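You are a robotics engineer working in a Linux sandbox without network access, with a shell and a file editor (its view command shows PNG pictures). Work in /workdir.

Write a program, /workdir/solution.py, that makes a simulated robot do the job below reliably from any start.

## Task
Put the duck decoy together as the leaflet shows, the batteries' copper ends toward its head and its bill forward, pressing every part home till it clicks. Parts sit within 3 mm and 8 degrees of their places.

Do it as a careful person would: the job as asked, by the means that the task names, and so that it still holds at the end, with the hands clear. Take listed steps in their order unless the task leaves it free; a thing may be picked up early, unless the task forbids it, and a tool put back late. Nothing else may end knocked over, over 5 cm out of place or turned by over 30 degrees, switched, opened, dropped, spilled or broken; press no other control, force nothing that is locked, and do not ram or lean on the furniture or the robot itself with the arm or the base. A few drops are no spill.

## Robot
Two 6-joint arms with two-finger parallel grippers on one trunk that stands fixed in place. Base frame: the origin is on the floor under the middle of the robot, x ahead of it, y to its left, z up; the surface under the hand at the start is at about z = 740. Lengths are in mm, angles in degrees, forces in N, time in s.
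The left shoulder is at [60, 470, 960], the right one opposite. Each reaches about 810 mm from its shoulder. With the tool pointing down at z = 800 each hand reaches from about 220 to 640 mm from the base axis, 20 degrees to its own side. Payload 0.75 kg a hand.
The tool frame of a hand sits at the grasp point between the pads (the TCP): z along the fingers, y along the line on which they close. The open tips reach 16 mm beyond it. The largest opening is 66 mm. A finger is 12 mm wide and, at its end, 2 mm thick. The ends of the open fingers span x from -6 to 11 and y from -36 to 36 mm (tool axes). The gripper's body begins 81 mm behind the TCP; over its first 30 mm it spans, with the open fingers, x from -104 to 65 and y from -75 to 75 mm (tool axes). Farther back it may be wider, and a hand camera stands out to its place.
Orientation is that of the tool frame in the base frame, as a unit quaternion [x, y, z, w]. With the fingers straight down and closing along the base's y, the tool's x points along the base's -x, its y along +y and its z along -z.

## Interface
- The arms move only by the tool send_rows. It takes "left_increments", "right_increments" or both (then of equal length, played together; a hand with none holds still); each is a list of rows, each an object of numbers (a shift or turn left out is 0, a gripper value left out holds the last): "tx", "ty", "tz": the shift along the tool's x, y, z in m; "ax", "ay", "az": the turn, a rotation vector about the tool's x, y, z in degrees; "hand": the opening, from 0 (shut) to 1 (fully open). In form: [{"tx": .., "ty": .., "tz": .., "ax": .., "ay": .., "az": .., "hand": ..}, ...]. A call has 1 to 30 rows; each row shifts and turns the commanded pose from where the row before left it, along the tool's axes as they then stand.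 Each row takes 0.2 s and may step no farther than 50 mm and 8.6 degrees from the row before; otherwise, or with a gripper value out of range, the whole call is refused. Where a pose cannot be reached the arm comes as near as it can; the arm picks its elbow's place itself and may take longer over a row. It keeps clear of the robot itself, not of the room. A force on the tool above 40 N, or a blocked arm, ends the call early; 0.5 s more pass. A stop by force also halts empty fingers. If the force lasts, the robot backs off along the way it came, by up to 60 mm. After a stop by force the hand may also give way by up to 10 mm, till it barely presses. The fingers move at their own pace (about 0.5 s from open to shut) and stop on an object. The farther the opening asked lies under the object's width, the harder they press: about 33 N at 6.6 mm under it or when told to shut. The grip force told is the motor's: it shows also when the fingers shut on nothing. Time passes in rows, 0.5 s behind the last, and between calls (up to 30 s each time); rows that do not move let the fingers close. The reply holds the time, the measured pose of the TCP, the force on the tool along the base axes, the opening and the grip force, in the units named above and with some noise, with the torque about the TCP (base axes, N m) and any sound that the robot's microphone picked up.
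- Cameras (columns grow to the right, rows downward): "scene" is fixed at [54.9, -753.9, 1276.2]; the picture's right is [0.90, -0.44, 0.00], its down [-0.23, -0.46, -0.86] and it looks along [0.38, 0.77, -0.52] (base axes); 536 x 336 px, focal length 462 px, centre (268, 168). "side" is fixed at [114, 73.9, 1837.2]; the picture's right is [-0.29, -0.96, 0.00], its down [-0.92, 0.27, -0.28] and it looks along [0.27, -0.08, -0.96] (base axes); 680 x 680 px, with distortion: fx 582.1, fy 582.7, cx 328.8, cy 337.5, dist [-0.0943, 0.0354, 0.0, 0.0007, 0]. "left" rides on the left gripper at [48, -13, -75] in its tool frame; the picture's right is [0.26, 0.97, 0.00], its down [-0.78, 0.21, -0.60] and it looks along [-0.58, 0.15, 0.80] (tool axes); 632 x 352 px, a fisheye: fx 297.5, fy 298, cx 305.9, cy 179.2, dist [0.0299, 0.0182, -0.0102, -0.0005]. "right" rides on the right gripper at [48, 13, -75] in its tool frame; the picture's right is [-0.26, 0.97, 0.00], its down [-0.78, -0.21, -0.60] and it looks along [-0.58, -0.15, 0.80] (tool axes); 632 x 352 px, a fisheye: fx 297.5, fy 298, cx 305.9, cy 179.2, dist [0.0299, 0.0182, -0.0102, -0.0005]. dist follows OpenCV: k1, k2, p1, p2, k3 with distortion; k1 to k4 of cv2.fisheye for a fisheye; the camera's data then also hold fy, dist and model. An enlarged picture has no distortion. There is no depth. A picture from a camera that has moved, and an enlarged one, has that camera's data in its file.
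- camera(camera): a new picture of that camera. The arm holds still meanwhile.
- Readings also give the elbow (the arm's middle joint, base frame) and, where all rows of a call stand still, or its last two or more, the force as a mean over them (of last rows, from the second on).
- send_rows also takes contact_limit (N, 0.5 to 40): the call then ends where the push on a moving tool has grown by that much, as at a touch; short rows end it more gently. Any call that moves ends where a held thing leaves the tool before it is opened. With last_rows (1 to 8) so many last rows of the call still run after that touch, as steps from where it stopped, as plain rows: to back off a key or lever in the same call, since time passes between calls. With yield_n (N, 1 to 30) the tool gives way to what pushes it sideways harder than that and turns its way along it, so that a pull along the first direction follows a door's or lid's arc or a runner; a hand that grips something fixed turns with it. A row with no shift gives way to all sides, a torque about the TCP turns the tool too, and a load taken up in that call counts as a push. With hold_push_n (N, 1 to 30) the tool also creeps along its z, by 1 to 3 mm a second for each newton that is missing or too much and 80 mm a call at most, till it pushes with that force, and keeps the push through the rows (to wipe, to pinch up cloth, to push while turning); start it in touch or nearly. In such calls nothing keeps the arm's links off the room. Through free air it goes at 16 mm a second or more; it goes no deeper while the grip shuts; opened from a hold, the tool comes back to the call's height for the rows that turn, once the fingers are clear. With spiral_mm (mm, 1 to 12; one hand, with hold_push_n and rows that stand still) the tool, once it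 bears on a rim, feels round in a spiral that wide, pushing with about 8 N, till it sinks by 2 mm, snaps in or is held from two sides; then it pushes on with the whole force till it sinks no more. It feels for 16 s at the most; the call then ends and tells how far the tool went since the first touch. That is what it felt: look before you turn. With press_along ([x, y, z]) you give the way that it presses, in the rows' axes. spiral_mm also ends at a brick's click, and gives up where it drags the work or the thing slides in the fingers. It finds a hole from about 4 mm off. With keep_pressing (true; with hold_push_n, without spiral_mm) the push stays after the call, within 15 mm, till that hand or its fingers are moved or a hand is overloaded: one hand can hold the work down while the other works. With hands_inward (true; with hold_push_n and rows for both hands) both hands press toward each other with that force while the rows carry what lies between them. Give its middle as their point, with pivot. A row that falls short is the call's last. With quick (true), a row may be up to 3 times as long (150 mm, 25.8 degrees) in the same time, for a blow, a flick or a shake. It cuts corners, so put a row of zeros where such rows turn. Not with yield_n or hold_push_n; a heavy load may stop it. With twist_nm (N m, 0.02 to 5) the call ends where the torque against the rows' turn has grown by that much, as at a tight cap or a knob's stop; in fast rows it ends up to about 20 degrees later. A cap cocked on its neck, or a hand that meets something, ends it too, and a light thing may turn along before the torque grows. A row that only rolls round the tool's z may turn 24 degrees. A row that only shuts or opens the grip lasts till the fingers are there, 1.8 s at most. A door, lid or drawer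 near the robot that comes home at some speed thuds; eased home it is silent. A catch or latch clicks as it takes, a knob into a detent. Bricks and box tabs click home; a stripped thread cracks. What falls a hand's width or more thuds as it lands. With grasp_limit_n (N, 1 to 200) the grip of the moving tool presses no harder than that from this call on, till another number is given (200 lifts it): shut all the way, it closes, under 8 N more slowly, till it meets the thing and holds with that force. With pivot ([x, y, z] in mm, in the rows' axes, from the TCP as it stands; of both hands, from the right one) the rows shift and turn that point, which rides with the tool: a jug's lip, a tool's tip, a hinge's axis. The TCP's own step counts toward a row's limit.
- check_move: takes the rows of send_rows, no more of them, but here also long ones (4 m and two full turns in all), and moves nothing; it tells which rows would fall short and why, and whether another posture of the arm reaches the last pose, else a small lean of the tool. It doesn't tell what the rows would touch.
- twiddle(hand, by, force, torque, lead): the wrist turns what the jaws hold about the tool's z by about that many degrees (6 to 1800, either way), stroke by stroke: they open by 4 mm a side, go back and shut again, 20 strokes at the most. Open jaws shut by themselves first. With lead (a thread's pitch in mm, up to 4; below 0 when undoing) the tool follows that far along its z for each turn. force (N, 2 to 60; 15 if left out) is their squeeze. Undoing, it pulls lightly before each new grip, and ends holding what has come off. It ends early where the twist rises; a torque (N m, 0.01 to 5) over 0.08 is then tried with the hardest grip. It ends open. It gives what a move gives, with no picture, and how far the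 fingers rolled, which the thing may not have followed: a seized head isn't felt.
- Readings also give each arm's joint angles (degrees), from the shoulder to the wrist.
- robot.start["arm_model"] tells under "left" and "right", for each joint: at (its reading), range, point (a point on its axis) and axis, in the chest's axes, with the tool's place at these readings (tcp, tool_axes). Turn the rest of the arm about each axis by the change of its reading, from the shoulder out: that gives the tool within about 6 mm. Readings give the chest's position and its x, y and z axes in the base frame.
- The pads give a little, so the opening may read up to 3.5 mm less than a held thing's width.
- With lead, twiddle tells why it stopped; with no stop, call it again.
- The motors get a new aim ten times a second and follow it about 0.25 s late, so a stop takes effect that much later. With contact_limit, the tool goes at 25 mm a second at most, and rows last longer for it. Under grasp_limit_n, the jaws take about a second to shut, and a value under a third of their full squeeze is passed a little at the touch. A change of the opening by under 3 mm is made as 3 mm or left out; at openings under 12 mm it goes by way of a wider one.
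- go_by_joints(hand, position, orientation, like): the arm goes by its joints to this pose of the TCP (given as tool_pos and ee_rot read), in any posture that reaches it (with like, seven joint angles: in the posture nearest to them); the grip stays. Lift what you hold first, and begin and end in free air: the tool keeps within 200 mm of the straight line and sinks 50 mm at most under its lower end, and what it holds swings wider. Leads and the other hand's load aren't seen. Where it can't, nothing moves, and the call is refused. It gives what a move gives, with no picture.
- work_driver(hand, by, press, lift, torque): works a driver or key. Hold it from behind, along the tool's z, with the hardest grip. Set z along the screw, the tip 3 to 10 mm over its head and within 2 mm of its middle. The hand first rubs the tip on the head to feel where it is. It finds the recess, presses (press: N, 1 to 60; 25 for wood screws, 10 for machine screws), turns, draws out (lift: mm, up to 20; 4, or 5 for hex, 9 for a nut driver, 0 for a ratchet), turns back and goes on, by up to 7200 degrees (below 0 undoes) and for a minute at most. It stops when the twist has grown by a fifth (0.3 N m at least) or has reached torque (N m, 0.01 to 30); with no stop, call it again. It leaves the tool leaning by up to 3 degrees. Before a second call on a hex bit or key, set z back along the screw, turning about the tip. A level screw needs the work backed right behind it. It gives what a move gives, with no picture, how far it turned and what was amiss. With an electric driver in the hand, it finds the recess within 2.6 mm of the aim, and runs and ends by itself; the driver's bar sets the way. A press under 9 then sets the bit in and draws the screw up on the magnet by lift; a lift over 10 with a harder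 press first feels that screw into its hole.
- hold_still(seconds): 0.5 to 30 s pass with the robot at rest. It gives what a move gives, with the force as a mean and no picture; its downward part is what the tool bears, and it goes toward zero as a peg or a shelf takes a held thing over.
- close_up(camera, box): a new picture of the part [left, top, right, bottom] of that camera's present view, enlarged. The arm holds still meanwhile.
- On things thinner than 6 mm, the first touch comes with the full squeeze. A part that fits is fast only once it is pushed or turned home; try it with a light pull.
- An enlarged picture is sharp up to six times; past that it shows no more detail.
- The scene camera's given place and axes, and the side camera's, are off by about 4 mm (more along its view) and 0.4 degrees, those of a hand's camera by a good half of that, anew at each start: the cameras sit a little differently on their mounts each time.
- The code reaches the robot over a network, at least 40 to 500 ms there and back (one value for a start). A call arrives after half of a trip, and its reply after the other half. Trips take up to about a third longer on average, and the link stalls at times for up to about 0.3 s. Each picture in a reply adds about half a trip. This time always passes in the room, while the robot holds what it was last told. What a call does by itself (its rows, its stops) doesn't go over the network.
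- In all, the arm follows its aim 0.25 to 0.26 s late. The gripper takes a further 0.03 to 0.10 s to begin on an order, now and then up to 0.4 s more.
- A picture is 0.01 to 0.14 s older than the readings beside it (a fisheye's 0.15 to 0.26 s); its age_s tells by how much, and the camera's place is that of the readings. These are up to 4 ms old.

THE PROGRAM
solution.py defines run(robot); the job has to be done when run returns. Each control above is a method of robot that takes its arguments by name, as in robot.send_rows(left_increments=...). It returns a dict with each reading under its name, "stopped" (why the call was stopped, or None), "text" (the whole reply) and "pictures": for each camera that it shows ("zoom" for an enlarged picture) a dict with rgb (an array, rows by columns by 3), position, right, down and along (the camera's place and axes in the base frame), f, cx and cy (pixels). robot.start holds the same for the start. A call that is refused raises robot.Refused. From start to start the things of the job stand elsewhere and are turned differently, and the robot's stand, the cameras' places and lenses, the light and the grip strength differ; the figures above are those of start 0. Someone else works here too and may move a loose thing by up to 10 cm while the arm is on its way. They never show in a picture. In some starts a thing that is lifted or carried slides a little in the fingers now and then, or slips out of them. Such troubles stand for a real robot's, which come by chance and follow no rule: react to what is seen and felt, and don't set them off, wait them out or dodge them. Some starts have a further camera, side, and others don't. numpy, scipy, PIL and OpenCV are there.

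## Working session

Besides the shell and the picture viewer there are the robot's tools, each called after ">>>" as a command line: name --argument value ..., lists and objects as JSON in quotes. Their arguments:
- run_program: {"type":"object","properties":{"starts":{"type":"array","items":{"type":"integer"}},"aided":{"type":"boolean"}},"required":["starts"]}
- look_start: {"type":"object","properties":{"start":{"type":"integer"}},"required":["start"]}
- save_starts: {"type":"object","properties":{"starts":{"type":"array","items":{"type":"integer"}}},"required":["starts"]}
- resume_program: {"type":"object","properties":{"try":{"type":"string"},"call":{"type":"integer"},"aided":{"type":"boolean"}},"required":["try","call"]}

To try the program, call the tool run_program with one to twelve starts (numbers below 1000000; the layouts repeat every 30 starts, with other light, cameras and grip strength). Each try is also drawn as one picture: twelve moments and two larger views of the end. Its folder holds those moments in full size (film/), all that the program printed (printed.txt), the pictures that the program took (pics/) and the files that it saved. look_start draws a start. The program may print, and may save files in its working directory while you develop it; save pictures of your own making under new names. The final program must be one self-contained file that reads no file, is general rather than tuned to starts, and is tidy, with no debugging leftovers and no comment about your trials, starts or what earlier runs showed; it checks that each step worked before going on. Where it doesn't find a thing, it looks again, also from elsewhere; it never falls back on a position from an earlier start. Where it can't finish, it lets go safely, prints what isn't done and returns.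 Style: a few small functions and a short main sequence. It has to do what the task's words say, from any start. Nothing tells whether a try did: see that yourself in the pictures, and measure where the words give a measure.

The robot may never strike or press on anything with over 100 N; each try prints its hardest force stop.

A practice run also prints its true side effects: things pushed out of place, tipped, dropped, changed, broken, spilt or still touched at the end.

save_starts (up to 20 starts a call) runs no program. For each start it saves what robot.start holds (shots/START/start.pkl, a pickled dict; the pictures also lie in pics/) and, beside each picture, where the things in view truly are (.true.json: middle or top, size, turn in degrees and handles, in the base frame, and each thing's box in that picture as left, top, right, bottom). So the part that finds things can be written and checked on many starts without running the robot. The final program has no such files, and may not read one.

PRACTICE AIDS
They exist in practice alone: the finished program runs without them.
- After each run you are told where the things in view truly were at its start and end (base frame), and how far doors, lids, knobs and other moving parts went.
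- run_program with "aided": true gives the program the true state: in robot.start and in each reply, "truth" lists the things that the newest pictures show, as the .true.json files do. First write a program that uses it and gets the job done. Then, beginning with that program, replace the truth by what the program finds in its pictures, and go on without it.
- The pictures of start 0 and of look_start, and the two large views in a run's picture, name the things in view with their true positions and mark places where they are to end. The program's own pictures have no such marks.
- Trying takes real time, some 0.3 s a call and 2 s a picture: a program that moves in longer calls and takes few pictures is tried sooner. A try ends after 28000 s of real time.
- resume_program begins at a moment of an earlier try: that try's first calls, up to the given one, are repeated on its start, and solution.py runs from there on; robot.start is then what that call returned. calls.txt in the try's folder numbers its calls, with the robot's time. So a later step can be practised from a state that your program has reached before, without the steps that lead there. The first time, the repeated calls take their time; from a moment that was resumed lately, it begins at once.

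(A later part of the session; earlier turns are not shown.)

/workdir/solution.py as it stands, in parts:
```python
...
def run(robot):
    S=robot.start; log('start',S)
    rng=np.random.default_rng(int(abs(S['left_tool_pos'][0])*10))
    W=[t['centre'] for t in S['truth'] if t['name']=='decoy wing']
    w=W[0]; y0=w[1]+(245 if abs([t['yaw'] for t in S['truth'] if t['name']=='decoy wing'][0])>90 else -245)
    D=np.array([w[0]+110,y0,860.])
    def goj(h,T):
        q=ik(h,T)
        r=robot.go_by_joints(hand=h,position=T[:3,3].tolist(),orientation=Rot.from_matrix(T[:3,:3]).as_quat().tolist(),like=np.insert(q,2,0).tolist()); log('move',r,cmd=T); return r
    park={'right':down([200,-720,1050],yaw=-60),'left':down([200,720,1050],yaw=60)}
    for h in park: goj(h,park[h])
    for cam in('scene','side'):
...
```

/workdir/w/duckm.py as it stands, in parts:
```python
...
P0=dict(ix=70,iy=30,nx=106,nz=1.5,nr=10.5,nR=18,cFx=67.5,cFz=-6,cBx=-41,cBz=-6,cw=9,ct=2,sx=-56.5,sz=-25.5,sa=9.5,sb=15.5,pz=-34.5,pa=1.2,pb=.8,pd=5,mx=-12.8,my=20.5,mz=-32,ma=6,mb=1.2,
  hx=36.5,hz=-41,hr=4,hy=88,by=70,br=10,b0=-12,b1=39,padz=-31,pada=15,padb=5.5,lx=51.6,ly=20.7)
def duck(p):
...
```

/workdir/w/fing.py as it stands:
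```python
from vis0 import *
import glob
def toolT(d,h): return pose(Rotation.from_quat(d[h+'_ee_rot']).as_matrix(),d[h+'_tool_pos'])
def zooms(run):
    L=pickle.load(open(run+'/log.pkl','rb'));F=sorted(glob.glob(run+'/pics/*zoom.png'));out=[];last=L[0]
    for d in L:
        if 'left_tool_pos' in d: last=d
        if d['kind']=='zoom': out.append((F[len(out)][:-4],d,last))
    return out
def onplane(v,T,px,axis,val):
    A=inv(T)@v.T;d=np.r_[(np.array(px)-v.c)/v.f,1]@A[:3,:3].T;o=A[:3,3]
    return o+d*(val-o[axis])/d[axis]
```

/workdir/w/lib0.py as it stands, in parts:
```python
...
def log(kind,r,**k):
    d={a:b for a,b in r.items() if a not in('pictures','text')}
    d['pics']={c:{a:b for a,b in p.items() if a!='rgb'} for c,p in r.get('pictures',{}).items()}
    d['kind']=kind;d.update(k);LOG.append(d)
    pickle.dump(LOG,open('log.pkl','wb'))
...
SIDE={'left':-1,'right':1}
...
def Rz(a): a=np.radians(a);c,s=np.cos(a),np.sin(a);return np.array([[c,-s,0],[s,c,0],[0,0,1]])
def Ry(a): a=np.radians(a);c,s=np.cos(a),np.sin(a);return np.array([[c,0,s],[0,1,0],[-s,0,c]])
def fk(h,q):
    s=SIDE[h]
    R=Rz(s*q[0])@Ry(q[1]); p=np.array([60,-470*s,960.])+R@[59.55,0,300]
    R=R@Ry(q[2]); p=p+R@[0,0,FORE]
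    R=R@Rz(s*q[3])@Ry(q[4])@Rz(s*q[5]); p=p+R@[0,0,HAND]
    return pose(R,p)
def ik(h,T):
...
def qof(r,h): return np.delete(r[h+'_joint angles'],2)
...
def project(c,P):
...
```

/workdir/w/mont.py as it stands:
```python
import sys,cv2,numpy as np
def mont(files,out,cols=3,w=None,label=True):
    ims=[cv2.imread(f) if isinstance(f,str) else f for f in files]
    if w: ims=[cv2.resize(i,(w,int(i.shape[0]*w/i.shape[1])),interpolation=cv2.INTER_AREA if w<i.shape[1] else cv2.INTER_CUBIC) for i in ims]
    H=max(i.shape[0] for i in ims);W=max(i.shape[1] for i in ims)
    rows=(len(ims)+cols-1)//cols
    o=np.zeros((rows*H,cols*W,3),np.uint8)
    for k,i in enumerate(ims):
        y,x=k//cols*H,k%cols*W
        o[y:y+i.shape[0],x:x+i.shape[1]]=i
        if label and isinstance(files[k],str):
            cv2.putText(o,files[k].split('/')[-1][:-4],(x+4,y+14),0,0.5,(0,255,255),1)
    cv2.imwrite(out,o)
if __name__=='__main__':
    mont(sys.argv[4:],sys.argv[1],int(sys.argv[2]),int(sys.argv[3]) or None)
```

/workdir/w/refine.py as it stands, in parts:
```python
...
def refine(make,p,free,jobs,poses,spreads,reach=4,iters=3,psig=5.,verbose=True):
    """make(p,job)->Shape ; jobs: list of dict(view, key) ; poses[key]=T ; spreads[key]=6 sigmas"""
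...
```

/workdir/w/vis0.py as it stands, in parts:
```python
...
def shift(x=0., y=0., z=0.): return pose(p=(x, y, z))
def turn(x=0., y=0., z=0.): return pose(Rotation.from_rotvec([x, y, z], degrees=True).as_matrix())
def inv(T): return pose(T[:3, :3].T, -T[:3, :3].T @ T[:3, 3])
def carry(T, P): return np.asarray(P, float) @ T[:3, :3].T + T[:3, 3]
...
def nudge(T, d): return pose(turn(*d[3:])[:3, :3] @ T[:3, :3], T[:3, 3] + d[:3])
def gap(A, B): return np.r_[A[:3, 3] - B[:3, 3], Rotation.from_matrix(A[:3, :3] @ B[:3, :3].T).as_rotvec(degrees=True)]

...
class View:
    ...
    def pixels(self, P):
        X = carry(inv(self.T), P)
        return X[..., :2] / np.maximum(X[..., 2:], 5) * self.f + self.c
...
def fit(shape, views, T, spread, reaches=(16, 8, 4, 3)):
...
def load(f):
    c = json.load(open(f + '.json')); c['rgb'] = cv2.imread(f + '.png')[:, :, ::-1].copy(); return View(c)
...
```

View /workdir/w/a.png

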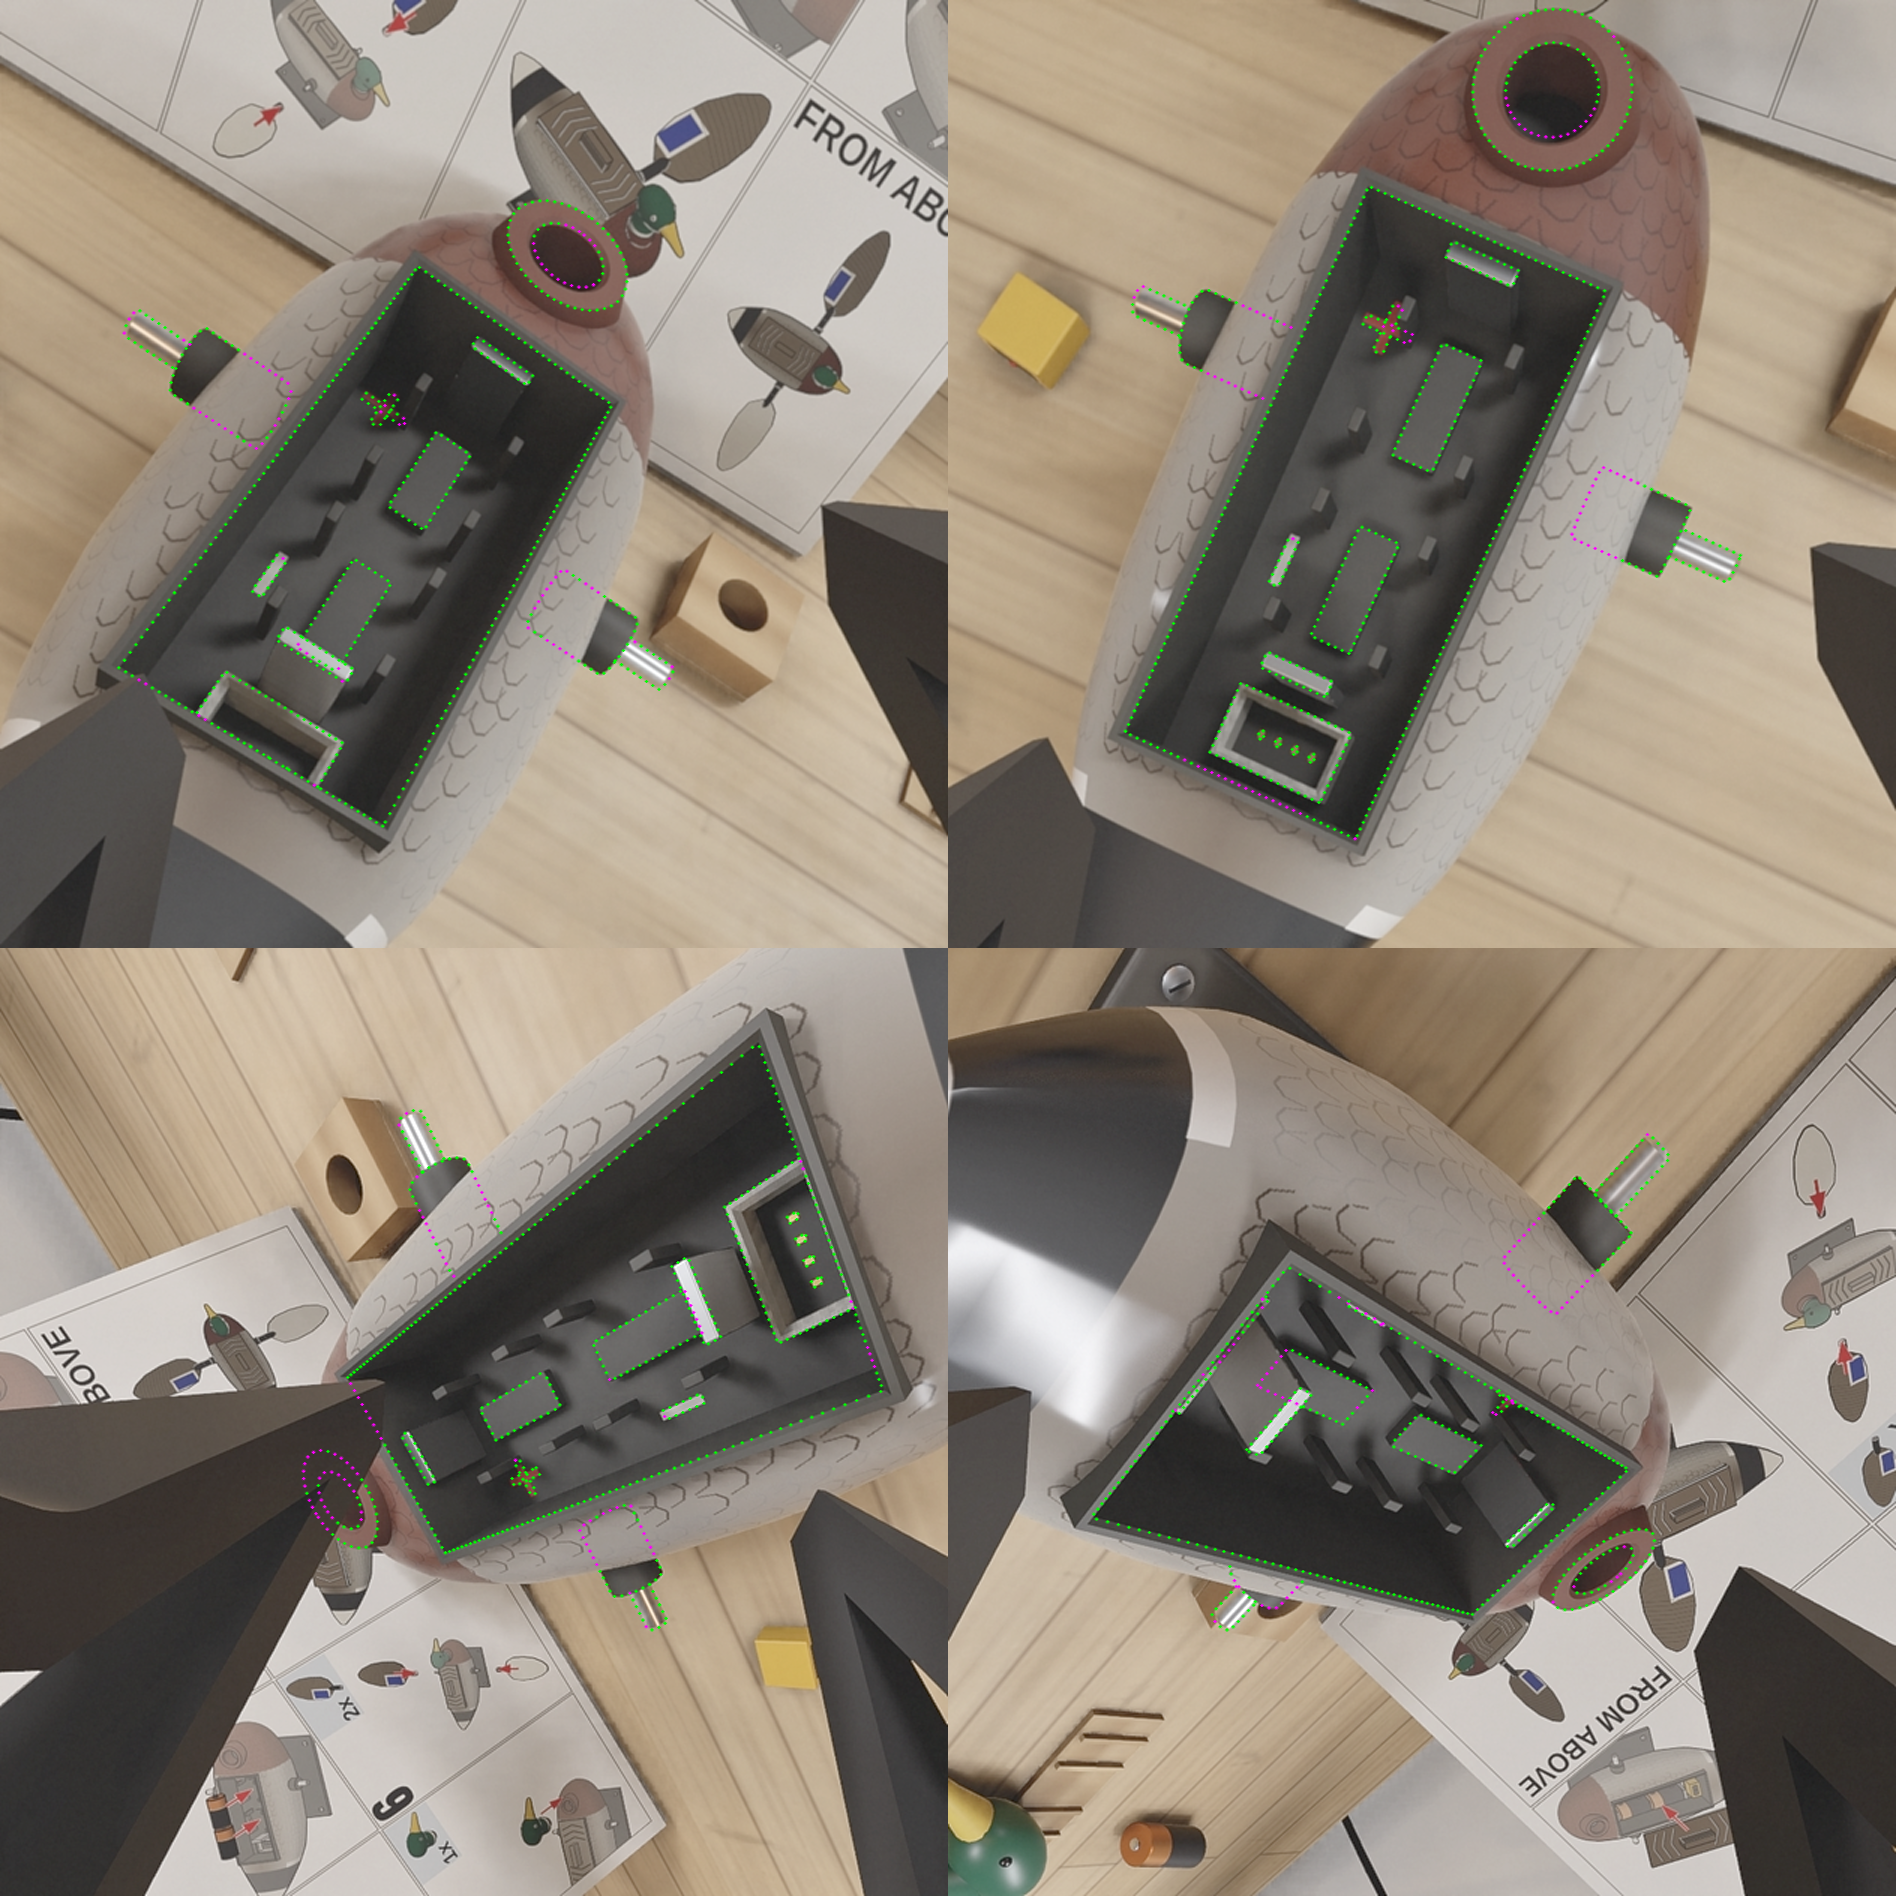

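```bash
cd /workdir/w; cat > t2.py <<'EOF'
from fing import *
from duckm import *
from refine import refine
res=pickle.load(open('t1.pkl','rb'))
p=pickle.load(open('duckp.pkl','rb'))
jobs=[];poses={};spreads={}
for st in (4,2,7,12):
    for f,d,last in zooms(f'../runs/010_start{st}')[2::2]:
        jobs.append(dict(view=load(f),key=f));poses[f]=res[f][0];spreads[f]=[30,30,30,10,10,10]
free=[k for k in P0 if k not in('hy',)]
p['ix']=70.6
p,poses=refine(lambda q,a:duck(q),p,free,jobs,poses,spreads,reach=4,iters=3)
pickle.dump(p,open('duckp.pkl','wb'))
S=duck(p)
for f in res:
    res[f]=fit(S,[load(f)],poses.get(f,res[f][0]),[30,30,30,10,10,10],(5,3,3))
pickle.dump(res,open('t2.pkl','wb'))
EOF
time python3 t2.py
cat > t3.py <<'EOF'
from fing import *
import lib0
from scipy.optimize import least_squares
res=pickle.load(open('t2.pkl','rb'))
def frames(h,q):
    s=lib0.SIDE[h];Rz,Ry=lib0.Rz,lib0.Ry
    p0=np.array([60,-470*s,960.]);R0=Rz(s*q[0]);R1=R0@Ry(q[1]);p2=p0+R1@[59.55,0,300];R2=R1@Ry(q[2]);p4=p2+R2@[0,0,300]
    R3=R2@Rz(s*q[3]);R4=R3@Ry(q[4]);R5=R4@Rz(s*q[5])
    return [(p0,s*R0[:,2]),(p0,R1[:,1]),(p2,R2[:,1]),(p4,s*R3[:,2]),(p4,R4[:,1]),(p4,s*R5[:,2])],[(.8,p0+R1@[20,0,220]),(.75,p2+R2@[0,0,180]),(.9,p4+R5@[-15,0,90])]
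def grav(h,q):
    J,M=frames(h,q);t=[]
    for i,(p,a) in enumerate(J):
        ms=M[(0,0,1,2,2,2)[i]:]
        t.append(sum(np.cross(c-p,[0,0,-9.81*m])@a for m,c in ms)/1000)
    return np.array(t)
data=[]
for st in (4,2,7,12):
    for f,d,last in zooms(f'../runs/010_start{st}')[2:]:
        h=d['cam'];v=load(f);q=lib0.qof(last,h);K=inv(toolT(last,h))@v.T
        data.append(dict(st=st,h=h,q=q,K=K,M=inv(v.T)@res[f][0],D=d['D'],g=grav(h,q),fix=inv(lib0.fk(h,q))@toolT(last,h),F=last[h+'_force'],chest=(last['chest position'],last['chest axes'])))
pickle.dump(data,open('t3.pkl','wb'))
def solve(ds,flex,play,base=0):
    def unpack(x,d):
        o=5+(d['h']=='left')*30
        dq=x[o:o+6]+x[o+12:o+18]*d['g']+x[o+18:o+24]*np.tanh(d['g']/.03)
        C=nudge(shift(60,-470*lib0.SIDE[d['h']],960),x[o+24:o+30])@shift(-60,470*lib0.SIDE[d['h']],-960)@lib0.fk(d['h'],d['q']+dq)@d['fix']@nudge(d['K'],x[o+6:o+12])
        M=d['M'].copy();M[:3,3]*=1+x[4]/100
        return gap(C@M,shift(d['D'][0]+x[0],d['D'][1]+x[1],872+x[2])@turn(0,0,x[3]))
    sig=np.r_[10,10,10,3,3,np.tile(np.r_[[2]*6,[2.4]*3,[.3]*3,[flex]*6,[play]*6,[base+1e-4]*3,[base/5+1e-4]*3],2)]
    r=least_squares(lambda x:np.r_[np.ravel([unpack(x,d)/[.5,.5,.5,.25,.25,.25] for d in ds]),x/sig],np.zeros(65))
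    return r.x,np.array([unpack(r.x,d) for d in ds])
if __name__=='__main__':
  np.set_printoptions(precision=2,suppress=True,linewidth=200)
  for flex,play in((1e-4,1e-4),(1,1e-4),(1,1)):
    print('flex',flex,'play',play)
    for st in(4,2,7,12):
        x,e=solve([d for d in data if d['st']==st],flex,play)
        print(st,'rms',e.std(0),'duck',x[:5])
        if flex>.1 and play>.1:
            for o in(5,35):print('   off',x[o:o+6],'mount',x[o+6:o+12],'flex',x[o+12:o+18],'play',x[o+18:o+24])
EOF
time python3 t3.py
```

```text
it 0 rms 1.14 w 0.61 step 0.64
it 1 rms 0.76 w 0.69 step 0.25
it 2 rms 0.69 w 0.70 step 0.16
ix=70.35, iy=30.67, nx=105.99, nz=1.77, nr=11.17, nR=18.33, cFx=67.65, cFz=-7.05, cBx=-39.51, cBz=-7.01, cw=8.85, ct=1.95, sx=-56.21, sz=-23.39, sa=9.82, sb=15.78, pz=-32.82, pa=1.15, pb=0.75, pd=4.94, mx=-11.67, my=20.97, mz=-33.01, ma=7.12, mb=1.43, hx=36.83, hz=-41.37, hr=3.78, by=71.17, br=9.74, b0=-11.74, b1=39.71, padz=-29.71, pada=15.63, padb=5.67, lx=54.46, ly=21.00
flex 0.0001 play 0.0001
4 rms [0.33 0.29 0.94 0.25 0.45 0.17] duck [-3.64 -2.3  -6.38 -0.76  0.6 ]
2 rms [0.14 0.23 0.25 0.13 0.17 0.09] duck [ 0.73 -1.22 -5.85 -0.47  0.84]
7 rms [0.24 0.29 0.25 0.15 0.21 0.13] duck [-9.1   0.6  -7.66  0.3   1.06]
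12 rms [0.24 0.27 0.29 0.16 0.13 0.04] duck [-3.84 -0.88 -6.23 -0.04  1.11]
flex 1 play 0.0001
4 rms [0.35 0.34 0.84 0.26 0.45 0.13] duck [-4.89 -2.43 -6.05 -0.74  0.82]
2 rms [0.17 0.23 0.23 0.13 0.16 0.08] duck [ 0.14 -1.31 -5.32 -0.48  0.87]
7 rms [0.26 0.31 0.2  0.14 0.18 0.11] duck [-8.33  0.47 -8.65  0.28  1.06]
12 rms [0.25 0.29 0.24 0.14 0.12 0.05] duck [-3.56 -0.86 -5.87 -0.04  1.04]
flex 1 play 1
4 rms [0.35 0.34 0.84 0.26 0.45 0.14] duck [-4.99 -2.57 -5.97 -0.74  0.8 ]
   off [-0.66 -0.42 -0.59  0.8   1.94  3.43] mount [ 1.49  0.88 -1.27  0.35 -0.04  0.06] flex [ 0.    0.06  0.15  0.04  0.19 -0.39] play [ 0.   -0.1  -0.15  0.   -0.05  0.11]
   off [ 0.13 -0.46  0.26  0.98 -0.9  -1.06] mount [-0.34 -1.12  2.22 -0.1   0.12  0.04] flex [-0.    0.04  0.04 -0.   -0.04  0.  ] play [ 0.   -0.12  0.07  0.03 -0.02  0.01]
2 rms [0.16 0.23 0.22 0.13 0.16 0.08] duck [ 0.03 -1.33 -5.16 -0.48  0.87]
   off [-0.68 -0.15 -0.8   1.33  0.94 -1.65] mount [ 1.96  2.38 -2.05  0.25 -0.16 -0.07] flex [-0.    0.02  0.08  0.04 -0.1   0.11] play [-0.   -0.04 -0.2   0.01  0.02 -0.01]
   off [-0.01 -0.19  0.47  0.85 -1.81 -0.95] mount [ 0.67 -0.96  0.4   0.15 -0.08  0.03] flex [-0.    0.01 -0.1  -0.08 -0.15  0.09] play [-0.   -0.05  0.12  0.01  0.02 -0.04]
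7 rms [0.25 0.32 0.19 0.14 0.18 0.11] duck [-8.34  0.47 -8.64  0.28  1.06]
   off [ 0.83  0.41  0.16 -1.9   0.99 -0.69] mount [ 2.62  0.88  1.42  0.17  0.12 -0.  ] flex [ 0.   -0.01 -0.1   0.2   0.36  0.03] play [ 0.    0.1   0.04 -0.05 -0.01 -0.03]
   off [ 1.01  0.2   0.31 -2.51  1.01  1.56] mount [-1.41 -2.02  0.92 -0.22 -0.13 -0.01] flex [-0.   -0.02 -0.05  0.13  0.21 -0.01] play [-0.    0.05  0.08  0.02 -0.   -0.02]
12 rms [0.25 0.29 0.24 0.14 0.11 0.05] duck [-3.55 -0.89 -5.85 -0.04  1.04]
   off [-0.37  0.44 -0.23  0.21  0.92  3.39] mount [-0.41  0.25 -2.35 -0.01  0.22  0.07] flex [-0.   -0.03 -0.03 -0.27 -0.07 -0.14] play [-0.    0.11 -0.06  0.    0.23 -0.  ]
   off [-0.35  0.05  0.33  1.37 -0.39 -4.97] mount [ 1.86 -1.62 -2.94  0.16 -0.29  0.12] flex [ 0.   -0.01 -0.1  -0.2   0.05 -0.11] play [ 0.    0.01  0.08  0.02 -0.02 -0.01]
real	1m13.892s
user	1m33.484s
sys	0m0.419s

real	0m27.432s
user	0m35.349s
sys	0m0.080s
```

```bash
cd /workdir/w; cat > t4.py <<'EOF'
from t3 import *
import glob
np.set_printoptions(precision=2,suppress=True,linewidth=200)
def jac(h,q):
    J,_=frames(h,q);p=lib0.fk(h,q)[:3,3]
    return np.array([np.r_[np.cross(a,p-o)/1000,a] for o,a in J]).T
E=[];TAU=[];G=[];DQ=[];ST=[]
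for st in(4,2,7,12):
    L=pickle.load(open(f'../runs/010_start{st}/log.pkl','rb'));prev={h:lib0.qof(L[0],h) for h in('left','right')}
    for a,b in zip(L,L[1:]):
        if 'cmd' in a and b['kind']=='move' and 'cmd' not in b:
            h=min(('left','right'),key=lambda h:np.linalg.norm(a['cmd'][:3,3]-a[h+'_tool_pos']))
            q=lib0.qof(b,h);E.append(q-lib0.ik(h,a['cmd']));TAU.append(jac(h,q).T@np.r_[b[h+'_force'],b[h+'_torque']]);G.append(grav(h,q));DQ.append(q-prev[h]);prev[h]=q;ST.append(st)
E,TAU,G,DQ,ST=map(np.array,(E,TAU,G,DQ,ST))
for j in range(6):
    A=np.c_[E[:,j],G[:,j],np.ones(len(E)),np.sign(DQ[:,j])];c,*_=np.linalg.lstsq(A,TAU[:,j],rcond=None)
    print(j,'tau=',c.round(3),'res',(A@c-TAU[:,j]).std().round(3),'sd',TAU[:,j].std().round(3))
    for st in(4,2,7,12):
        m=ST==st
        A=np.c_[G[m,j],np.ones(m.sum()),np.sign(DQ[m,j]),np.sign(DQ[m,j])*abs(G[m,j])];c,*_=np.linalg.lstsq(A,E[m,j],rcond=None)
        print('    e=',c.round(3),'res',(A@c-E[m,j]).std().round(3), 'G range',G[m,j].min().round(2),G[m,j].max().round(2))
EOF
python3 t4.py
```

```text
0 tau= [ 1.17  0.   -0.05  0.07] res 0.534 sd 0.546
    e= [ 0.   -0.01 -0.12  0.  ] res 0.065 G range 0.0 0.0
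    e= [ 0.   -0.   -0.11  0.  ] res 0.09 G range 0.0 0.0
    e= [ 0.   -0.01 -0.13  0.  ] res 0.063 G range 0.0 0.0
    e= [ 0.   -0.01 -0.11  0.  ] res 0.063 G range 0.0 0.0
1 tau= [0.02 0.03 0.01 0.02] res 0.421 sd 0.423
    e= [ 0.19 -0.09 -0.07 -0.13] res 0.332 G range 4.49 9.47
    e= [ 0.16  0.16 -0.41 -0.08] res 0.13 G range 4.92 9.95
    e= [ 0.14  0.31 -0.24 -0.1 ] res 0.405 G range 4.23 9.66
    e= [ 0.14  0.34 -0.09 -0.12] res 0.208 G range 4.89 10.11
2 tau= [ 0.6  -0.13  0.4  -0.68] res 0.467 sd 1.032
    e= [-0.08  0.64 -0.89  0.13] res 0.187 G range 3.1 4.34
    e= [-0.17  1.04  0.27 -0.15] res 0.273 G range 3.57 4.4
    e= [-0.02  0.44 -0.92  0.15] res 0.235 G range 3.42 4.18
    e= [-0.36  1.92 -1.59  0.27] res 0.174 G range 3.45 4.46
3 tau= [ 0.01  0.   -0.03 -0.  ] res 0.129 sd 0.129
    e= [ 0.55 -0.02  0.03 -0.36] res 0.217 G range -0.55 0.55
    e= [ 0.65 -0.02 -0.08 -0.11] res 0.187 G range -0.61 0.55
    e= [ 0.42  0.    0.   -0.32] res 0.216 G range -0.51 0.54
    e= [ 0.45  0.01 -0.11 -0.13] res 0.168 G range -0.58 0.6
4 tau= [-0.55  0.21  0.14  0.38] res 0.65 sd 0.804
    e= [ 0.17  0.07 -0.27  0.5 ] res 0.148 G range -0.43 0.4
    e= [ 0.34  0.01 -0.17 -0.21] res 0.155 G range -0.27 0.44
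    e= [ 0.27  0.02 -0.15  0.34] res 0.173 G range -0.33 0.49
    e= [ 0.42 -0.   -0.33  0.68] res 0.139 G range -0.36 0.51
5 tau= [ 0.01 -0.   -0.   -0.01] res 0.023 sd 0.025
    e= [-0.35 -0.06 -0.08 -2.81] res 0.209 G range -0.09 0.09
    e= [ 0.37 -0.02 -0.21  0.41] res 0.191 G range -0.07 0.1
    e= [ 1.61 -0.01 -0.24  0.72] res 0.211 G range -0.07 0.09
    e= [ 1.01 -0.05 -0.16 -0.2 ] res 0.211 G range -0.09 0.1
```

```bash
cd /workdir/w; cat > rect.py <<'EOF'
from vis0 import *
def rectify(v,T,a,b,c,val,ra,rb,s=3,step=20,gamma=.7):
    """plane c=val of frame T; picture right = axis a (ra), picture down = axis b (rb)"""
    A=np.arange(0,abs(ra[1]-ra[0])*s)/s*np.sign(ra[1]-ra[0])+ra[0];B=np.arange(0,abs(rb[1]-rb[0])*s)/s*np.sign(rb[1]-rb[0])+rb[0]
    P=np.zeros((len(B),len(A),3));P[...,a]=A[None];P[...,b]=B[:,None];P[...,c]=val
    u=v.pixels(carry(T,P)).astype(np.float32)
    im=cv2.remap((255*(v.rgb[:,:,::-1]/255)**gamma).astype(np.uint8),u[...,0],u[...,1],cv2.INTER_CUBIC)
    if step:
      for x in range(int(np.ceil(min(ra)/step))*step,int(max(ra)),step):
        X=int(abs(x-ra[0])*s);cv2.putText(im,str(x),(X-10,12),0,.4,(0,255,255))
        for y in range(int(np.ceil(min(rb)/step))*step,int(max(rb)),step):
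            Y=int(abs(y-rb[0])*s);cv2.drawMarker(im,(X,Y),(0,255,255),cv2.MARKER_CROSS,5,1);cv2.putText(im,str(y),(0,Y+4),0,.4,(0,255,255))
    return im
EOF
cat > t5.py <<'EOF'
from fing import *
from rect import rectify
res=pickle.load(open('t2.pkl','rb'))
Z=zooms('../runs/010_start2');f=Z[0][0];v=load(f)
a=rectify(v,res[f][0],0,2,1,0,(-200,180),(40,-140),3)
f=Z[1][0];v=load(f)
b=rectify(v,res[f][0],0,1,2,-41,(-200,180),(110,-110),3)
cv2.imwrite('a.png',np.vstack([a,b]))
for st in range(0,30,3):
    S=pickle.load(open(f'../shots/{st}/start.pkl','rb'));print(S['chest position'],np.round(S['chest axes'][0],4),S['pictures']['scene']['position'],S['left_joint angles'],S['right_joint angles'])
EOF
python3 t5.py
```

```text
[0.1, 0.0, 960.2] [1.e+00 4.e-04 0.e+00] [  54.9 -753.9 1276.2] [61.9, 26.9, 0.0, 53.7, -0.1, 100.1, 61.8] [37.9, -3.8, 0.0, 83.8, 0.0, 100.6, 37.7]
[-0.1, 0.0, 960.0] [1. 0. 0.] [  63.  -150.8 1816.1] [64.3, 39.7, 0.0, 40.0, 0.0, 101.2, 64.1] [11.0, -10.4, 0.0, 106.9, 0.1, 84.1, 10.9]
[-0.0, 0.1, 960.1] [1. 0. 0.] [ 140.1  160.5 1812.4] [60.6, 17.8, 0.0, 65.5, 0.0, 97.3, 60.5] [40.6, 7.2, 0.0, 83.6, 0.0, 89.8, 40.4]
[-0.1, 0.1, 959.9] [1.e+00 4.e-04 0.e+00] [ 173.4  120.  1909.2] [50.2, 7.5, 0.0, 77.1, 0.0, 96.1, 50.1] [51.5, 14.7, 0.0, 73.7, 0.1, 92.3, 51.3]
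[0.1, 0.1, 960.1] [1.e+00 4.e-04 0.e+00] [  -9.8  847.7 1275.7] [61.2, 21.7, 0.0, 61.6, 0.0, 97.5, 61.1] [49.6, 2.8, 0.0, 79.4, 0.0, 98.5, 49.5]
[0.0, -0.1, 960.1] [1. 0. 0.] [   -3.1 -1017.3  1172.9] [64.7, 42.8, 0.0, 34.2, 0.1, 103.8, 64.5] [23.8, -9.0, 0.0, 93.0, 0.1, 96.6, 23.6]
[-0.1, -0.1, 959.9] [1. 0. 0.] [ 106.2 -139.  1858.9] [64.4, 45.1, 0.0, 24.2, 0.0, 111.6, 64.3] [23.8, -18.5, 0.0, 101.0, 0.0, 97.8, 23.7]
[-0.1, 0.1, 959.9] [1.e+00 4.e-04 0.e+00] [ 181.8  492.4 1871.1] [39.1, 1.5, 0.0, 83.5, 0.0, 95.7, 39.0] [55.5, 34.3, 0.0, 49.3, -0.1, 97.1, 55.4]
[0.2, 0.0, 959.9] [1.e+00 4.e-04 0.e+00] [-238.2 -555.5 1308.1] [51.6, 15.6, 0.0, 79.0, 0.0, 86.1, 51.5] [51.2, 13.4, 0.0, 82.3, 0.0, 85.1, 51.2]
[-0.0, -0.1, 960.1] [1. 0. 0.] [ 141.7 -202.4 1783.4] [61.2, 22.3, 0.0, 54.9, -0.1, 103.4, 61.1] [41.6, 11.1, 0.0, 81.0, 0.0, 88.7, 41.3]
```

View /workdir/w/a.png

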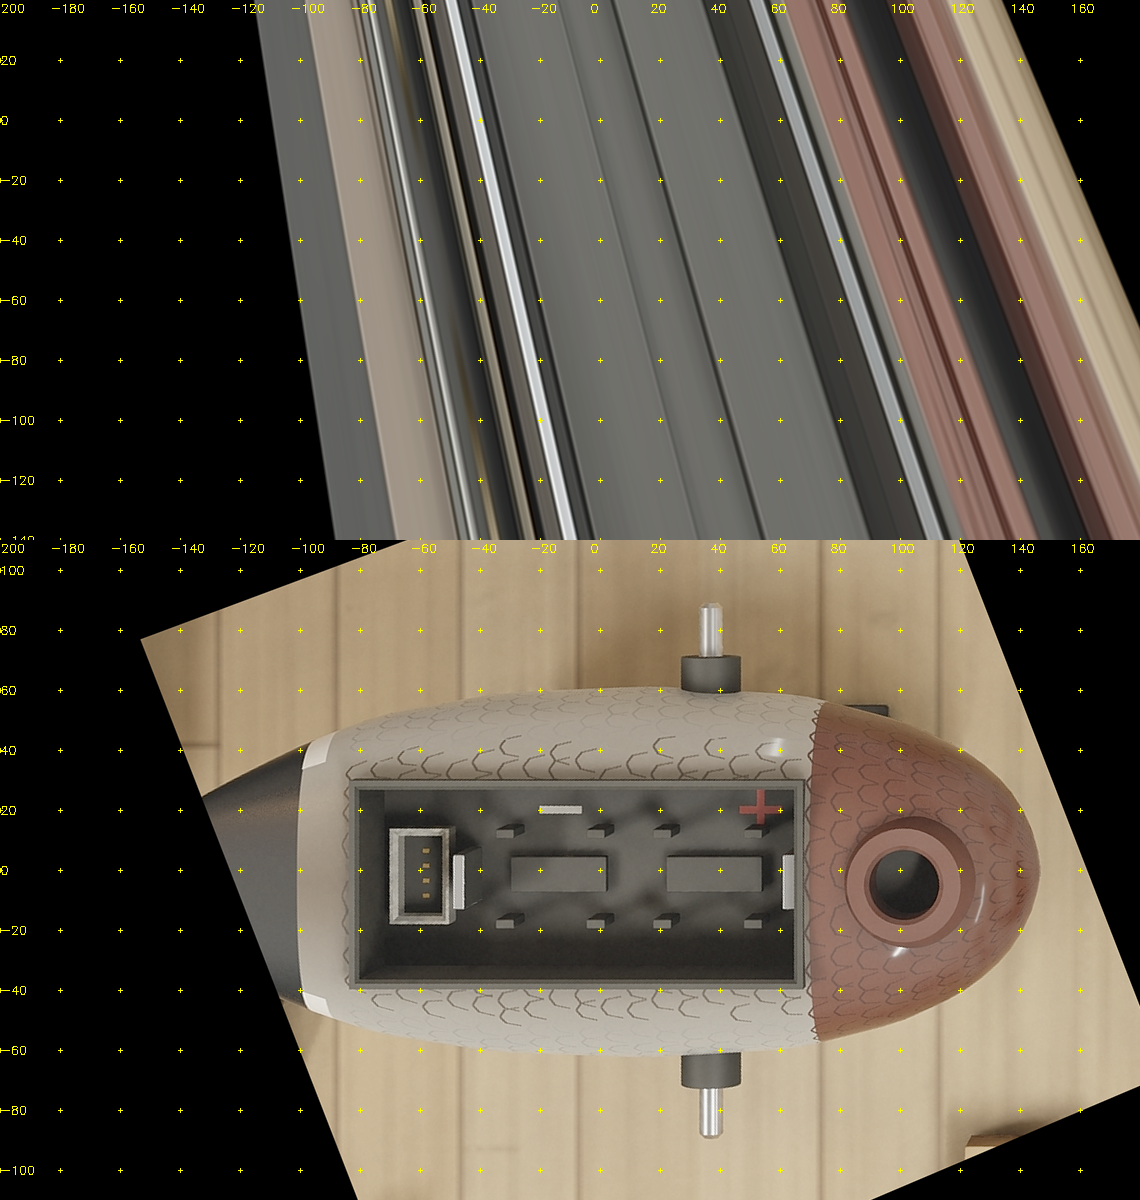

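```bash
cd /workdir/w; cat > t5.py <<'EOF'
from fing import *
from rect import rectify
res=pickle.load(open('t2.pkl','rb'))
out=[]
for st in (4,7,12):
    Z=zooms(f'../runs/010_start{st}');f=Z[0][0];v=load(f);print(v.T[:3,3],np.degrees(np.arcsin(v.T[2,2])))
    out.append(rectify(v,res[f][0],0,2,1,0,(-200,180),(40,-140),2.5))
cv2.imwrite('a.png',np.vstack(out))
EOF
python3 t5.py
```

```text
[  55.   243.4 1879.3] -65.07583876205399
[ 510.6   38.3 1901.4] -76.55646069418304
[  -9.8  847.7 1275.7] -25.522490687930173
```

View /workdir/w/a.png

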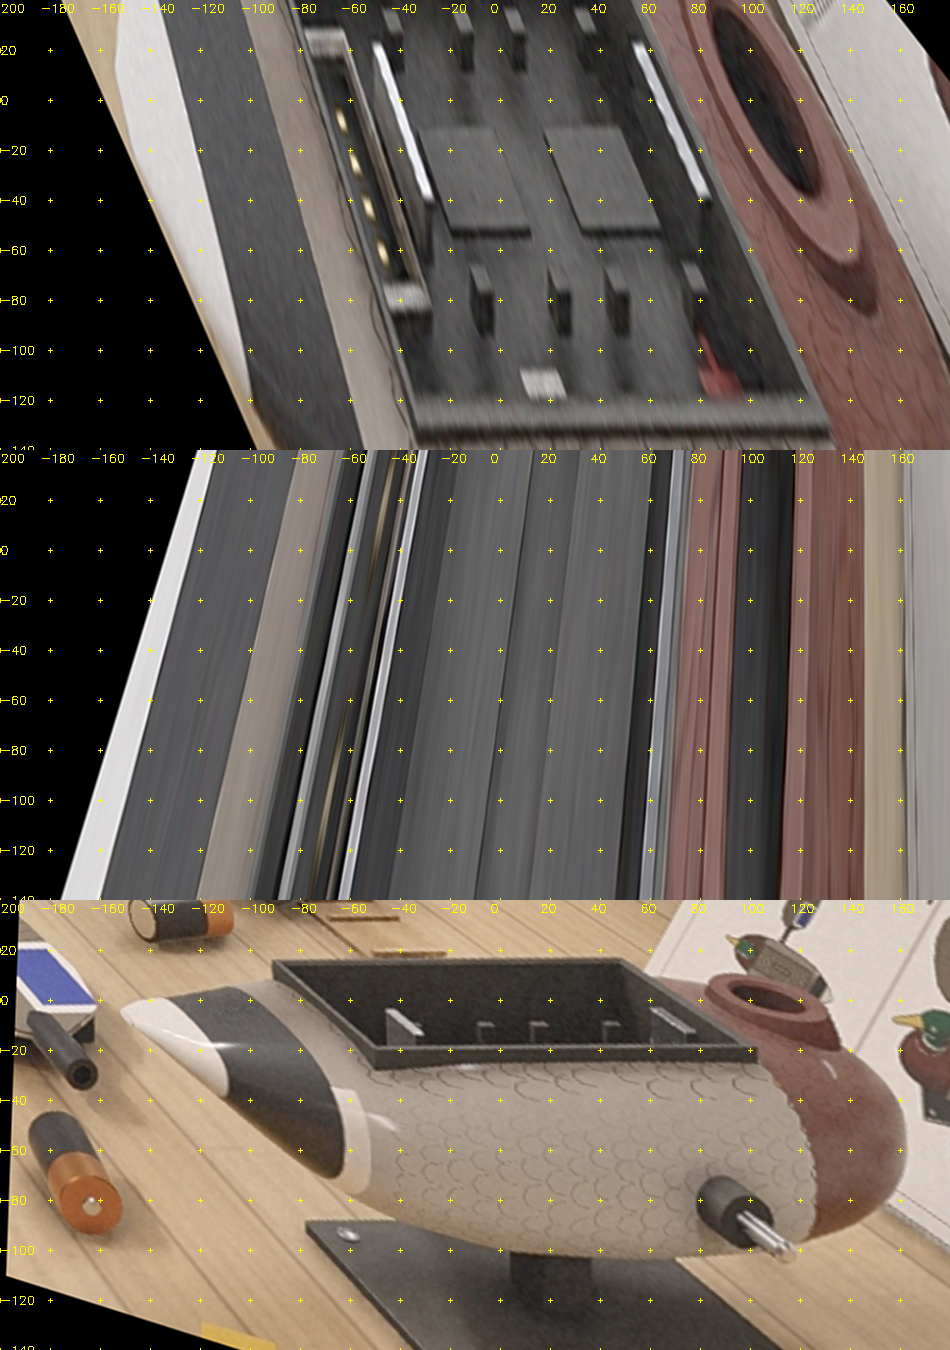

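```bash
cd /workdir/w; cat > t6.py <<'EOF'
from vis0 import *
from rect import rectify
from mont import mont
import lib0,sys
class V:
    def __init__(s,p): s.p=p;s.rgb=p['rgb'].astype(np.float32)
    def pixels(s,P): return lib0.project(s.p,P)-.5
def origin(st):
    import glob
    for f in glob.glob(f'../shots/{st}/pics/*.true.json'):
        for t in json.load(open(f))['things']:
            if t['name']=='decoy wing':
                c=t['centre'];return np.array([c[0]+106,c[1]+(245 if abs(t['yaw'])>90 else -245),866])
if __name__=='__main__':
  ims=[]
  for st in map(int,sys.argv[1:]):
    S=pickle.load(open(f'../shots/{st}/start.pkl','rb'));o=origin(st)
    im=rectify(V(S['pictures']['side']),shift(*o),1,0,2,-126,(520,-520),(420,-260),.8,100)
    cv2.putText(im,f'{st} {o[:2]}',(300,530),0,.6,(0,255,255),2);ims.append(im)
  mont(ims,'a.png',2)
EOF
python3 t6.py 2 5 7 8 14 16
```

```text
(no output)
```

View /workdir/w/a.png

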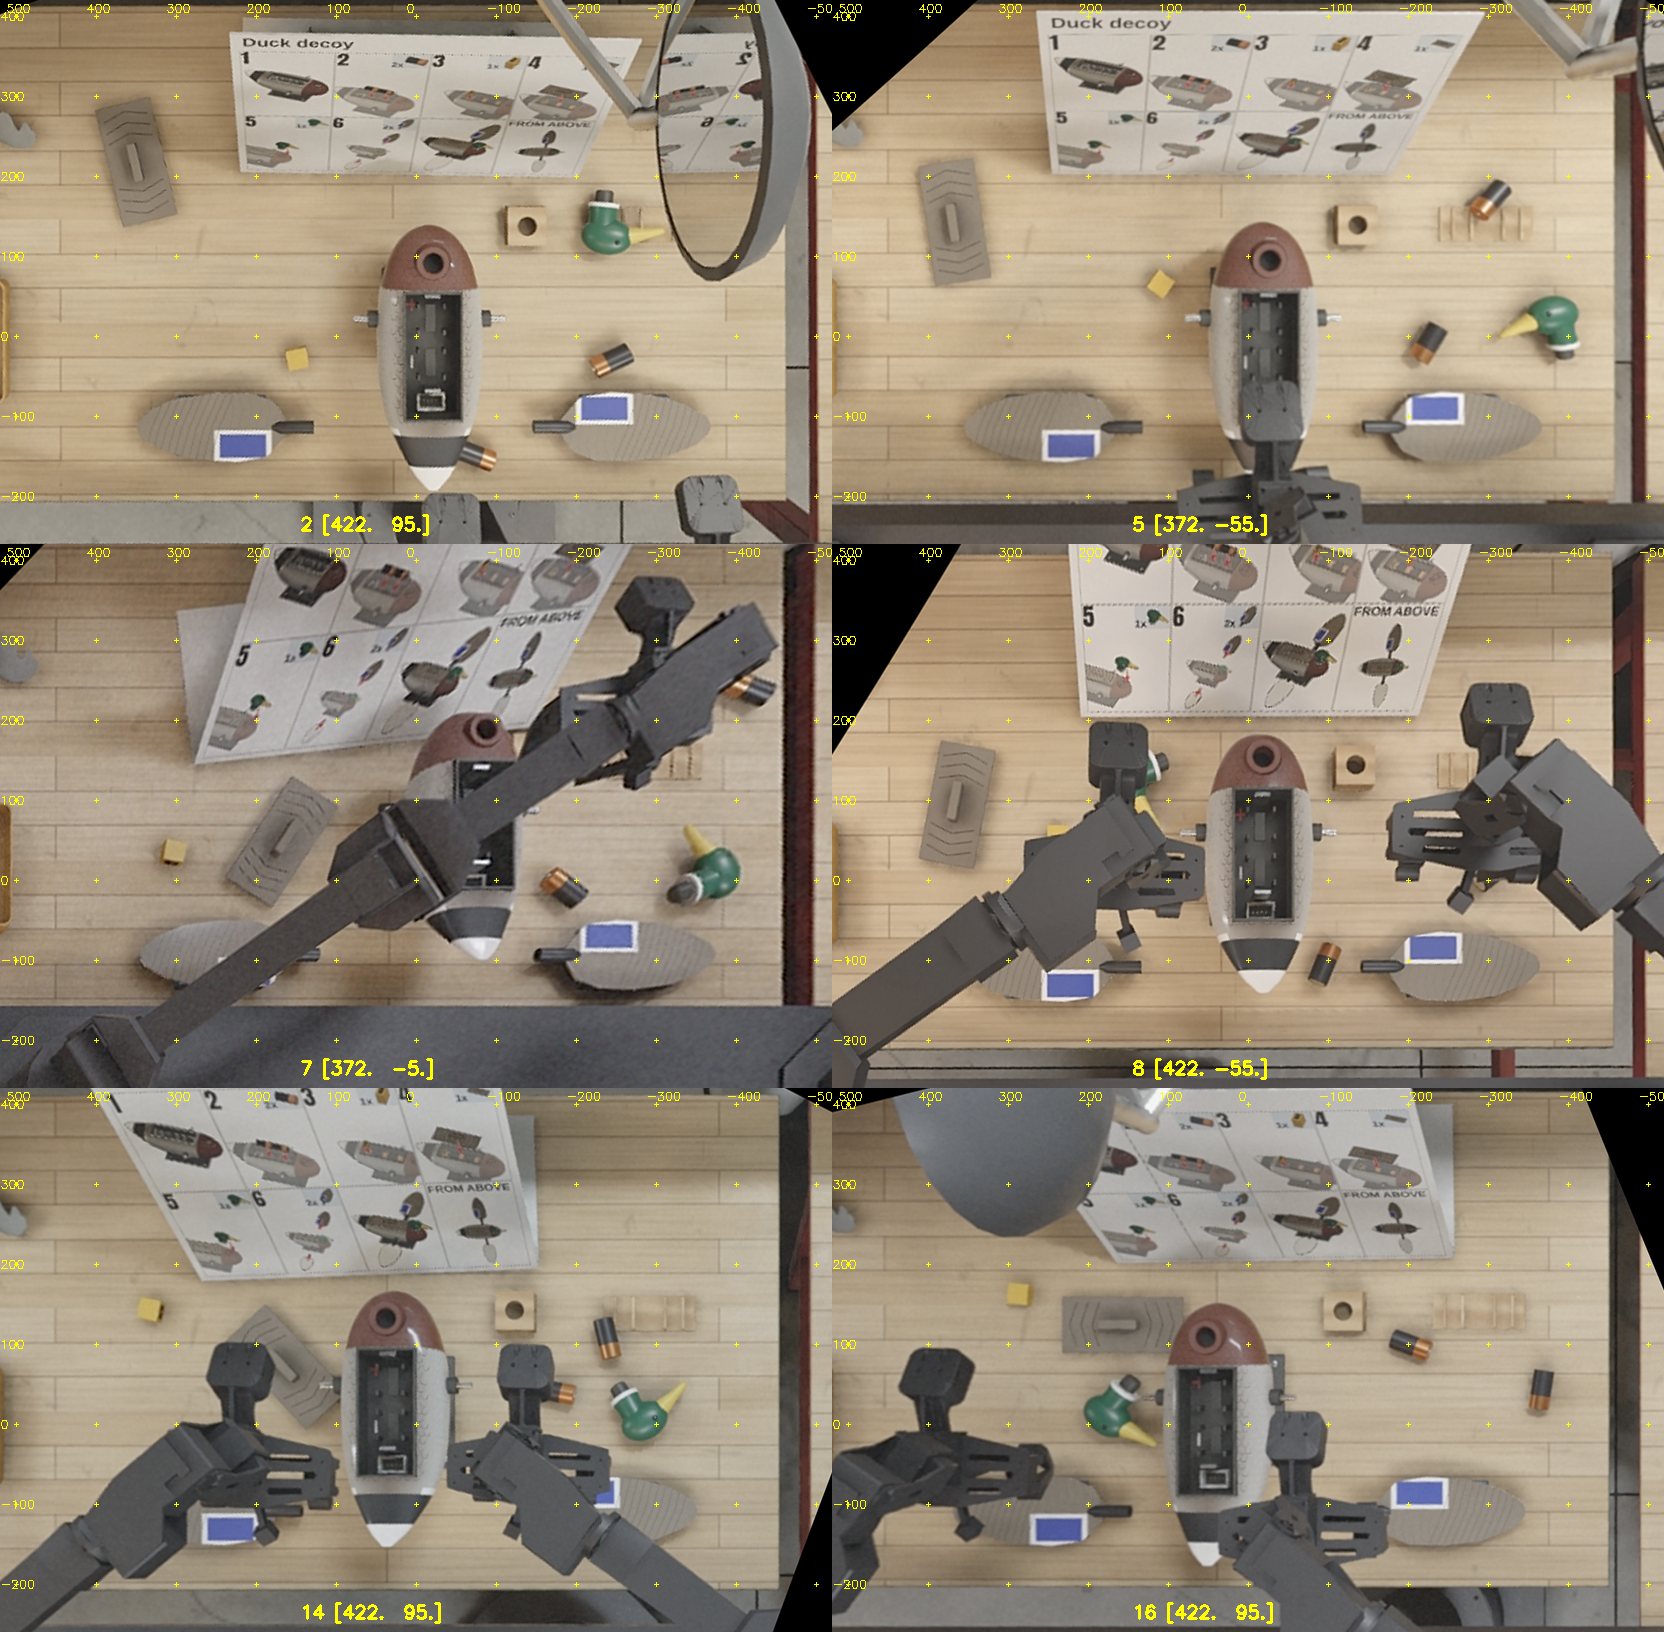

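```bash
cd /workdir; python3 w/mont.py w/a.png 3 600 shots/2/pics/*side.png shots/5/pics/*side.png shots/16/pics/*side.png shots/2/pics/*scene.png shots/5/pics/*scene.png shots/16/pics/*scene.png; python3 - <<'EOF'
import pickle
for st in (2,5,16):
    S=pickle.load(open(f'shots/{st}/start.pkl','rb'));print(st,S['pictures']['side']['position'],S['pictures']['scene']['position'])
EOF
```

```text
2 [ 685.2  244.7 2178. ] [ 166.  118. 1839.]
5 [ 570.7  129.9 1813.8] [ 133.2 -333.1 1813.8]
16 [ 521.1 -382.8 2087.1] [-105.4  279.7 2087.2]
```

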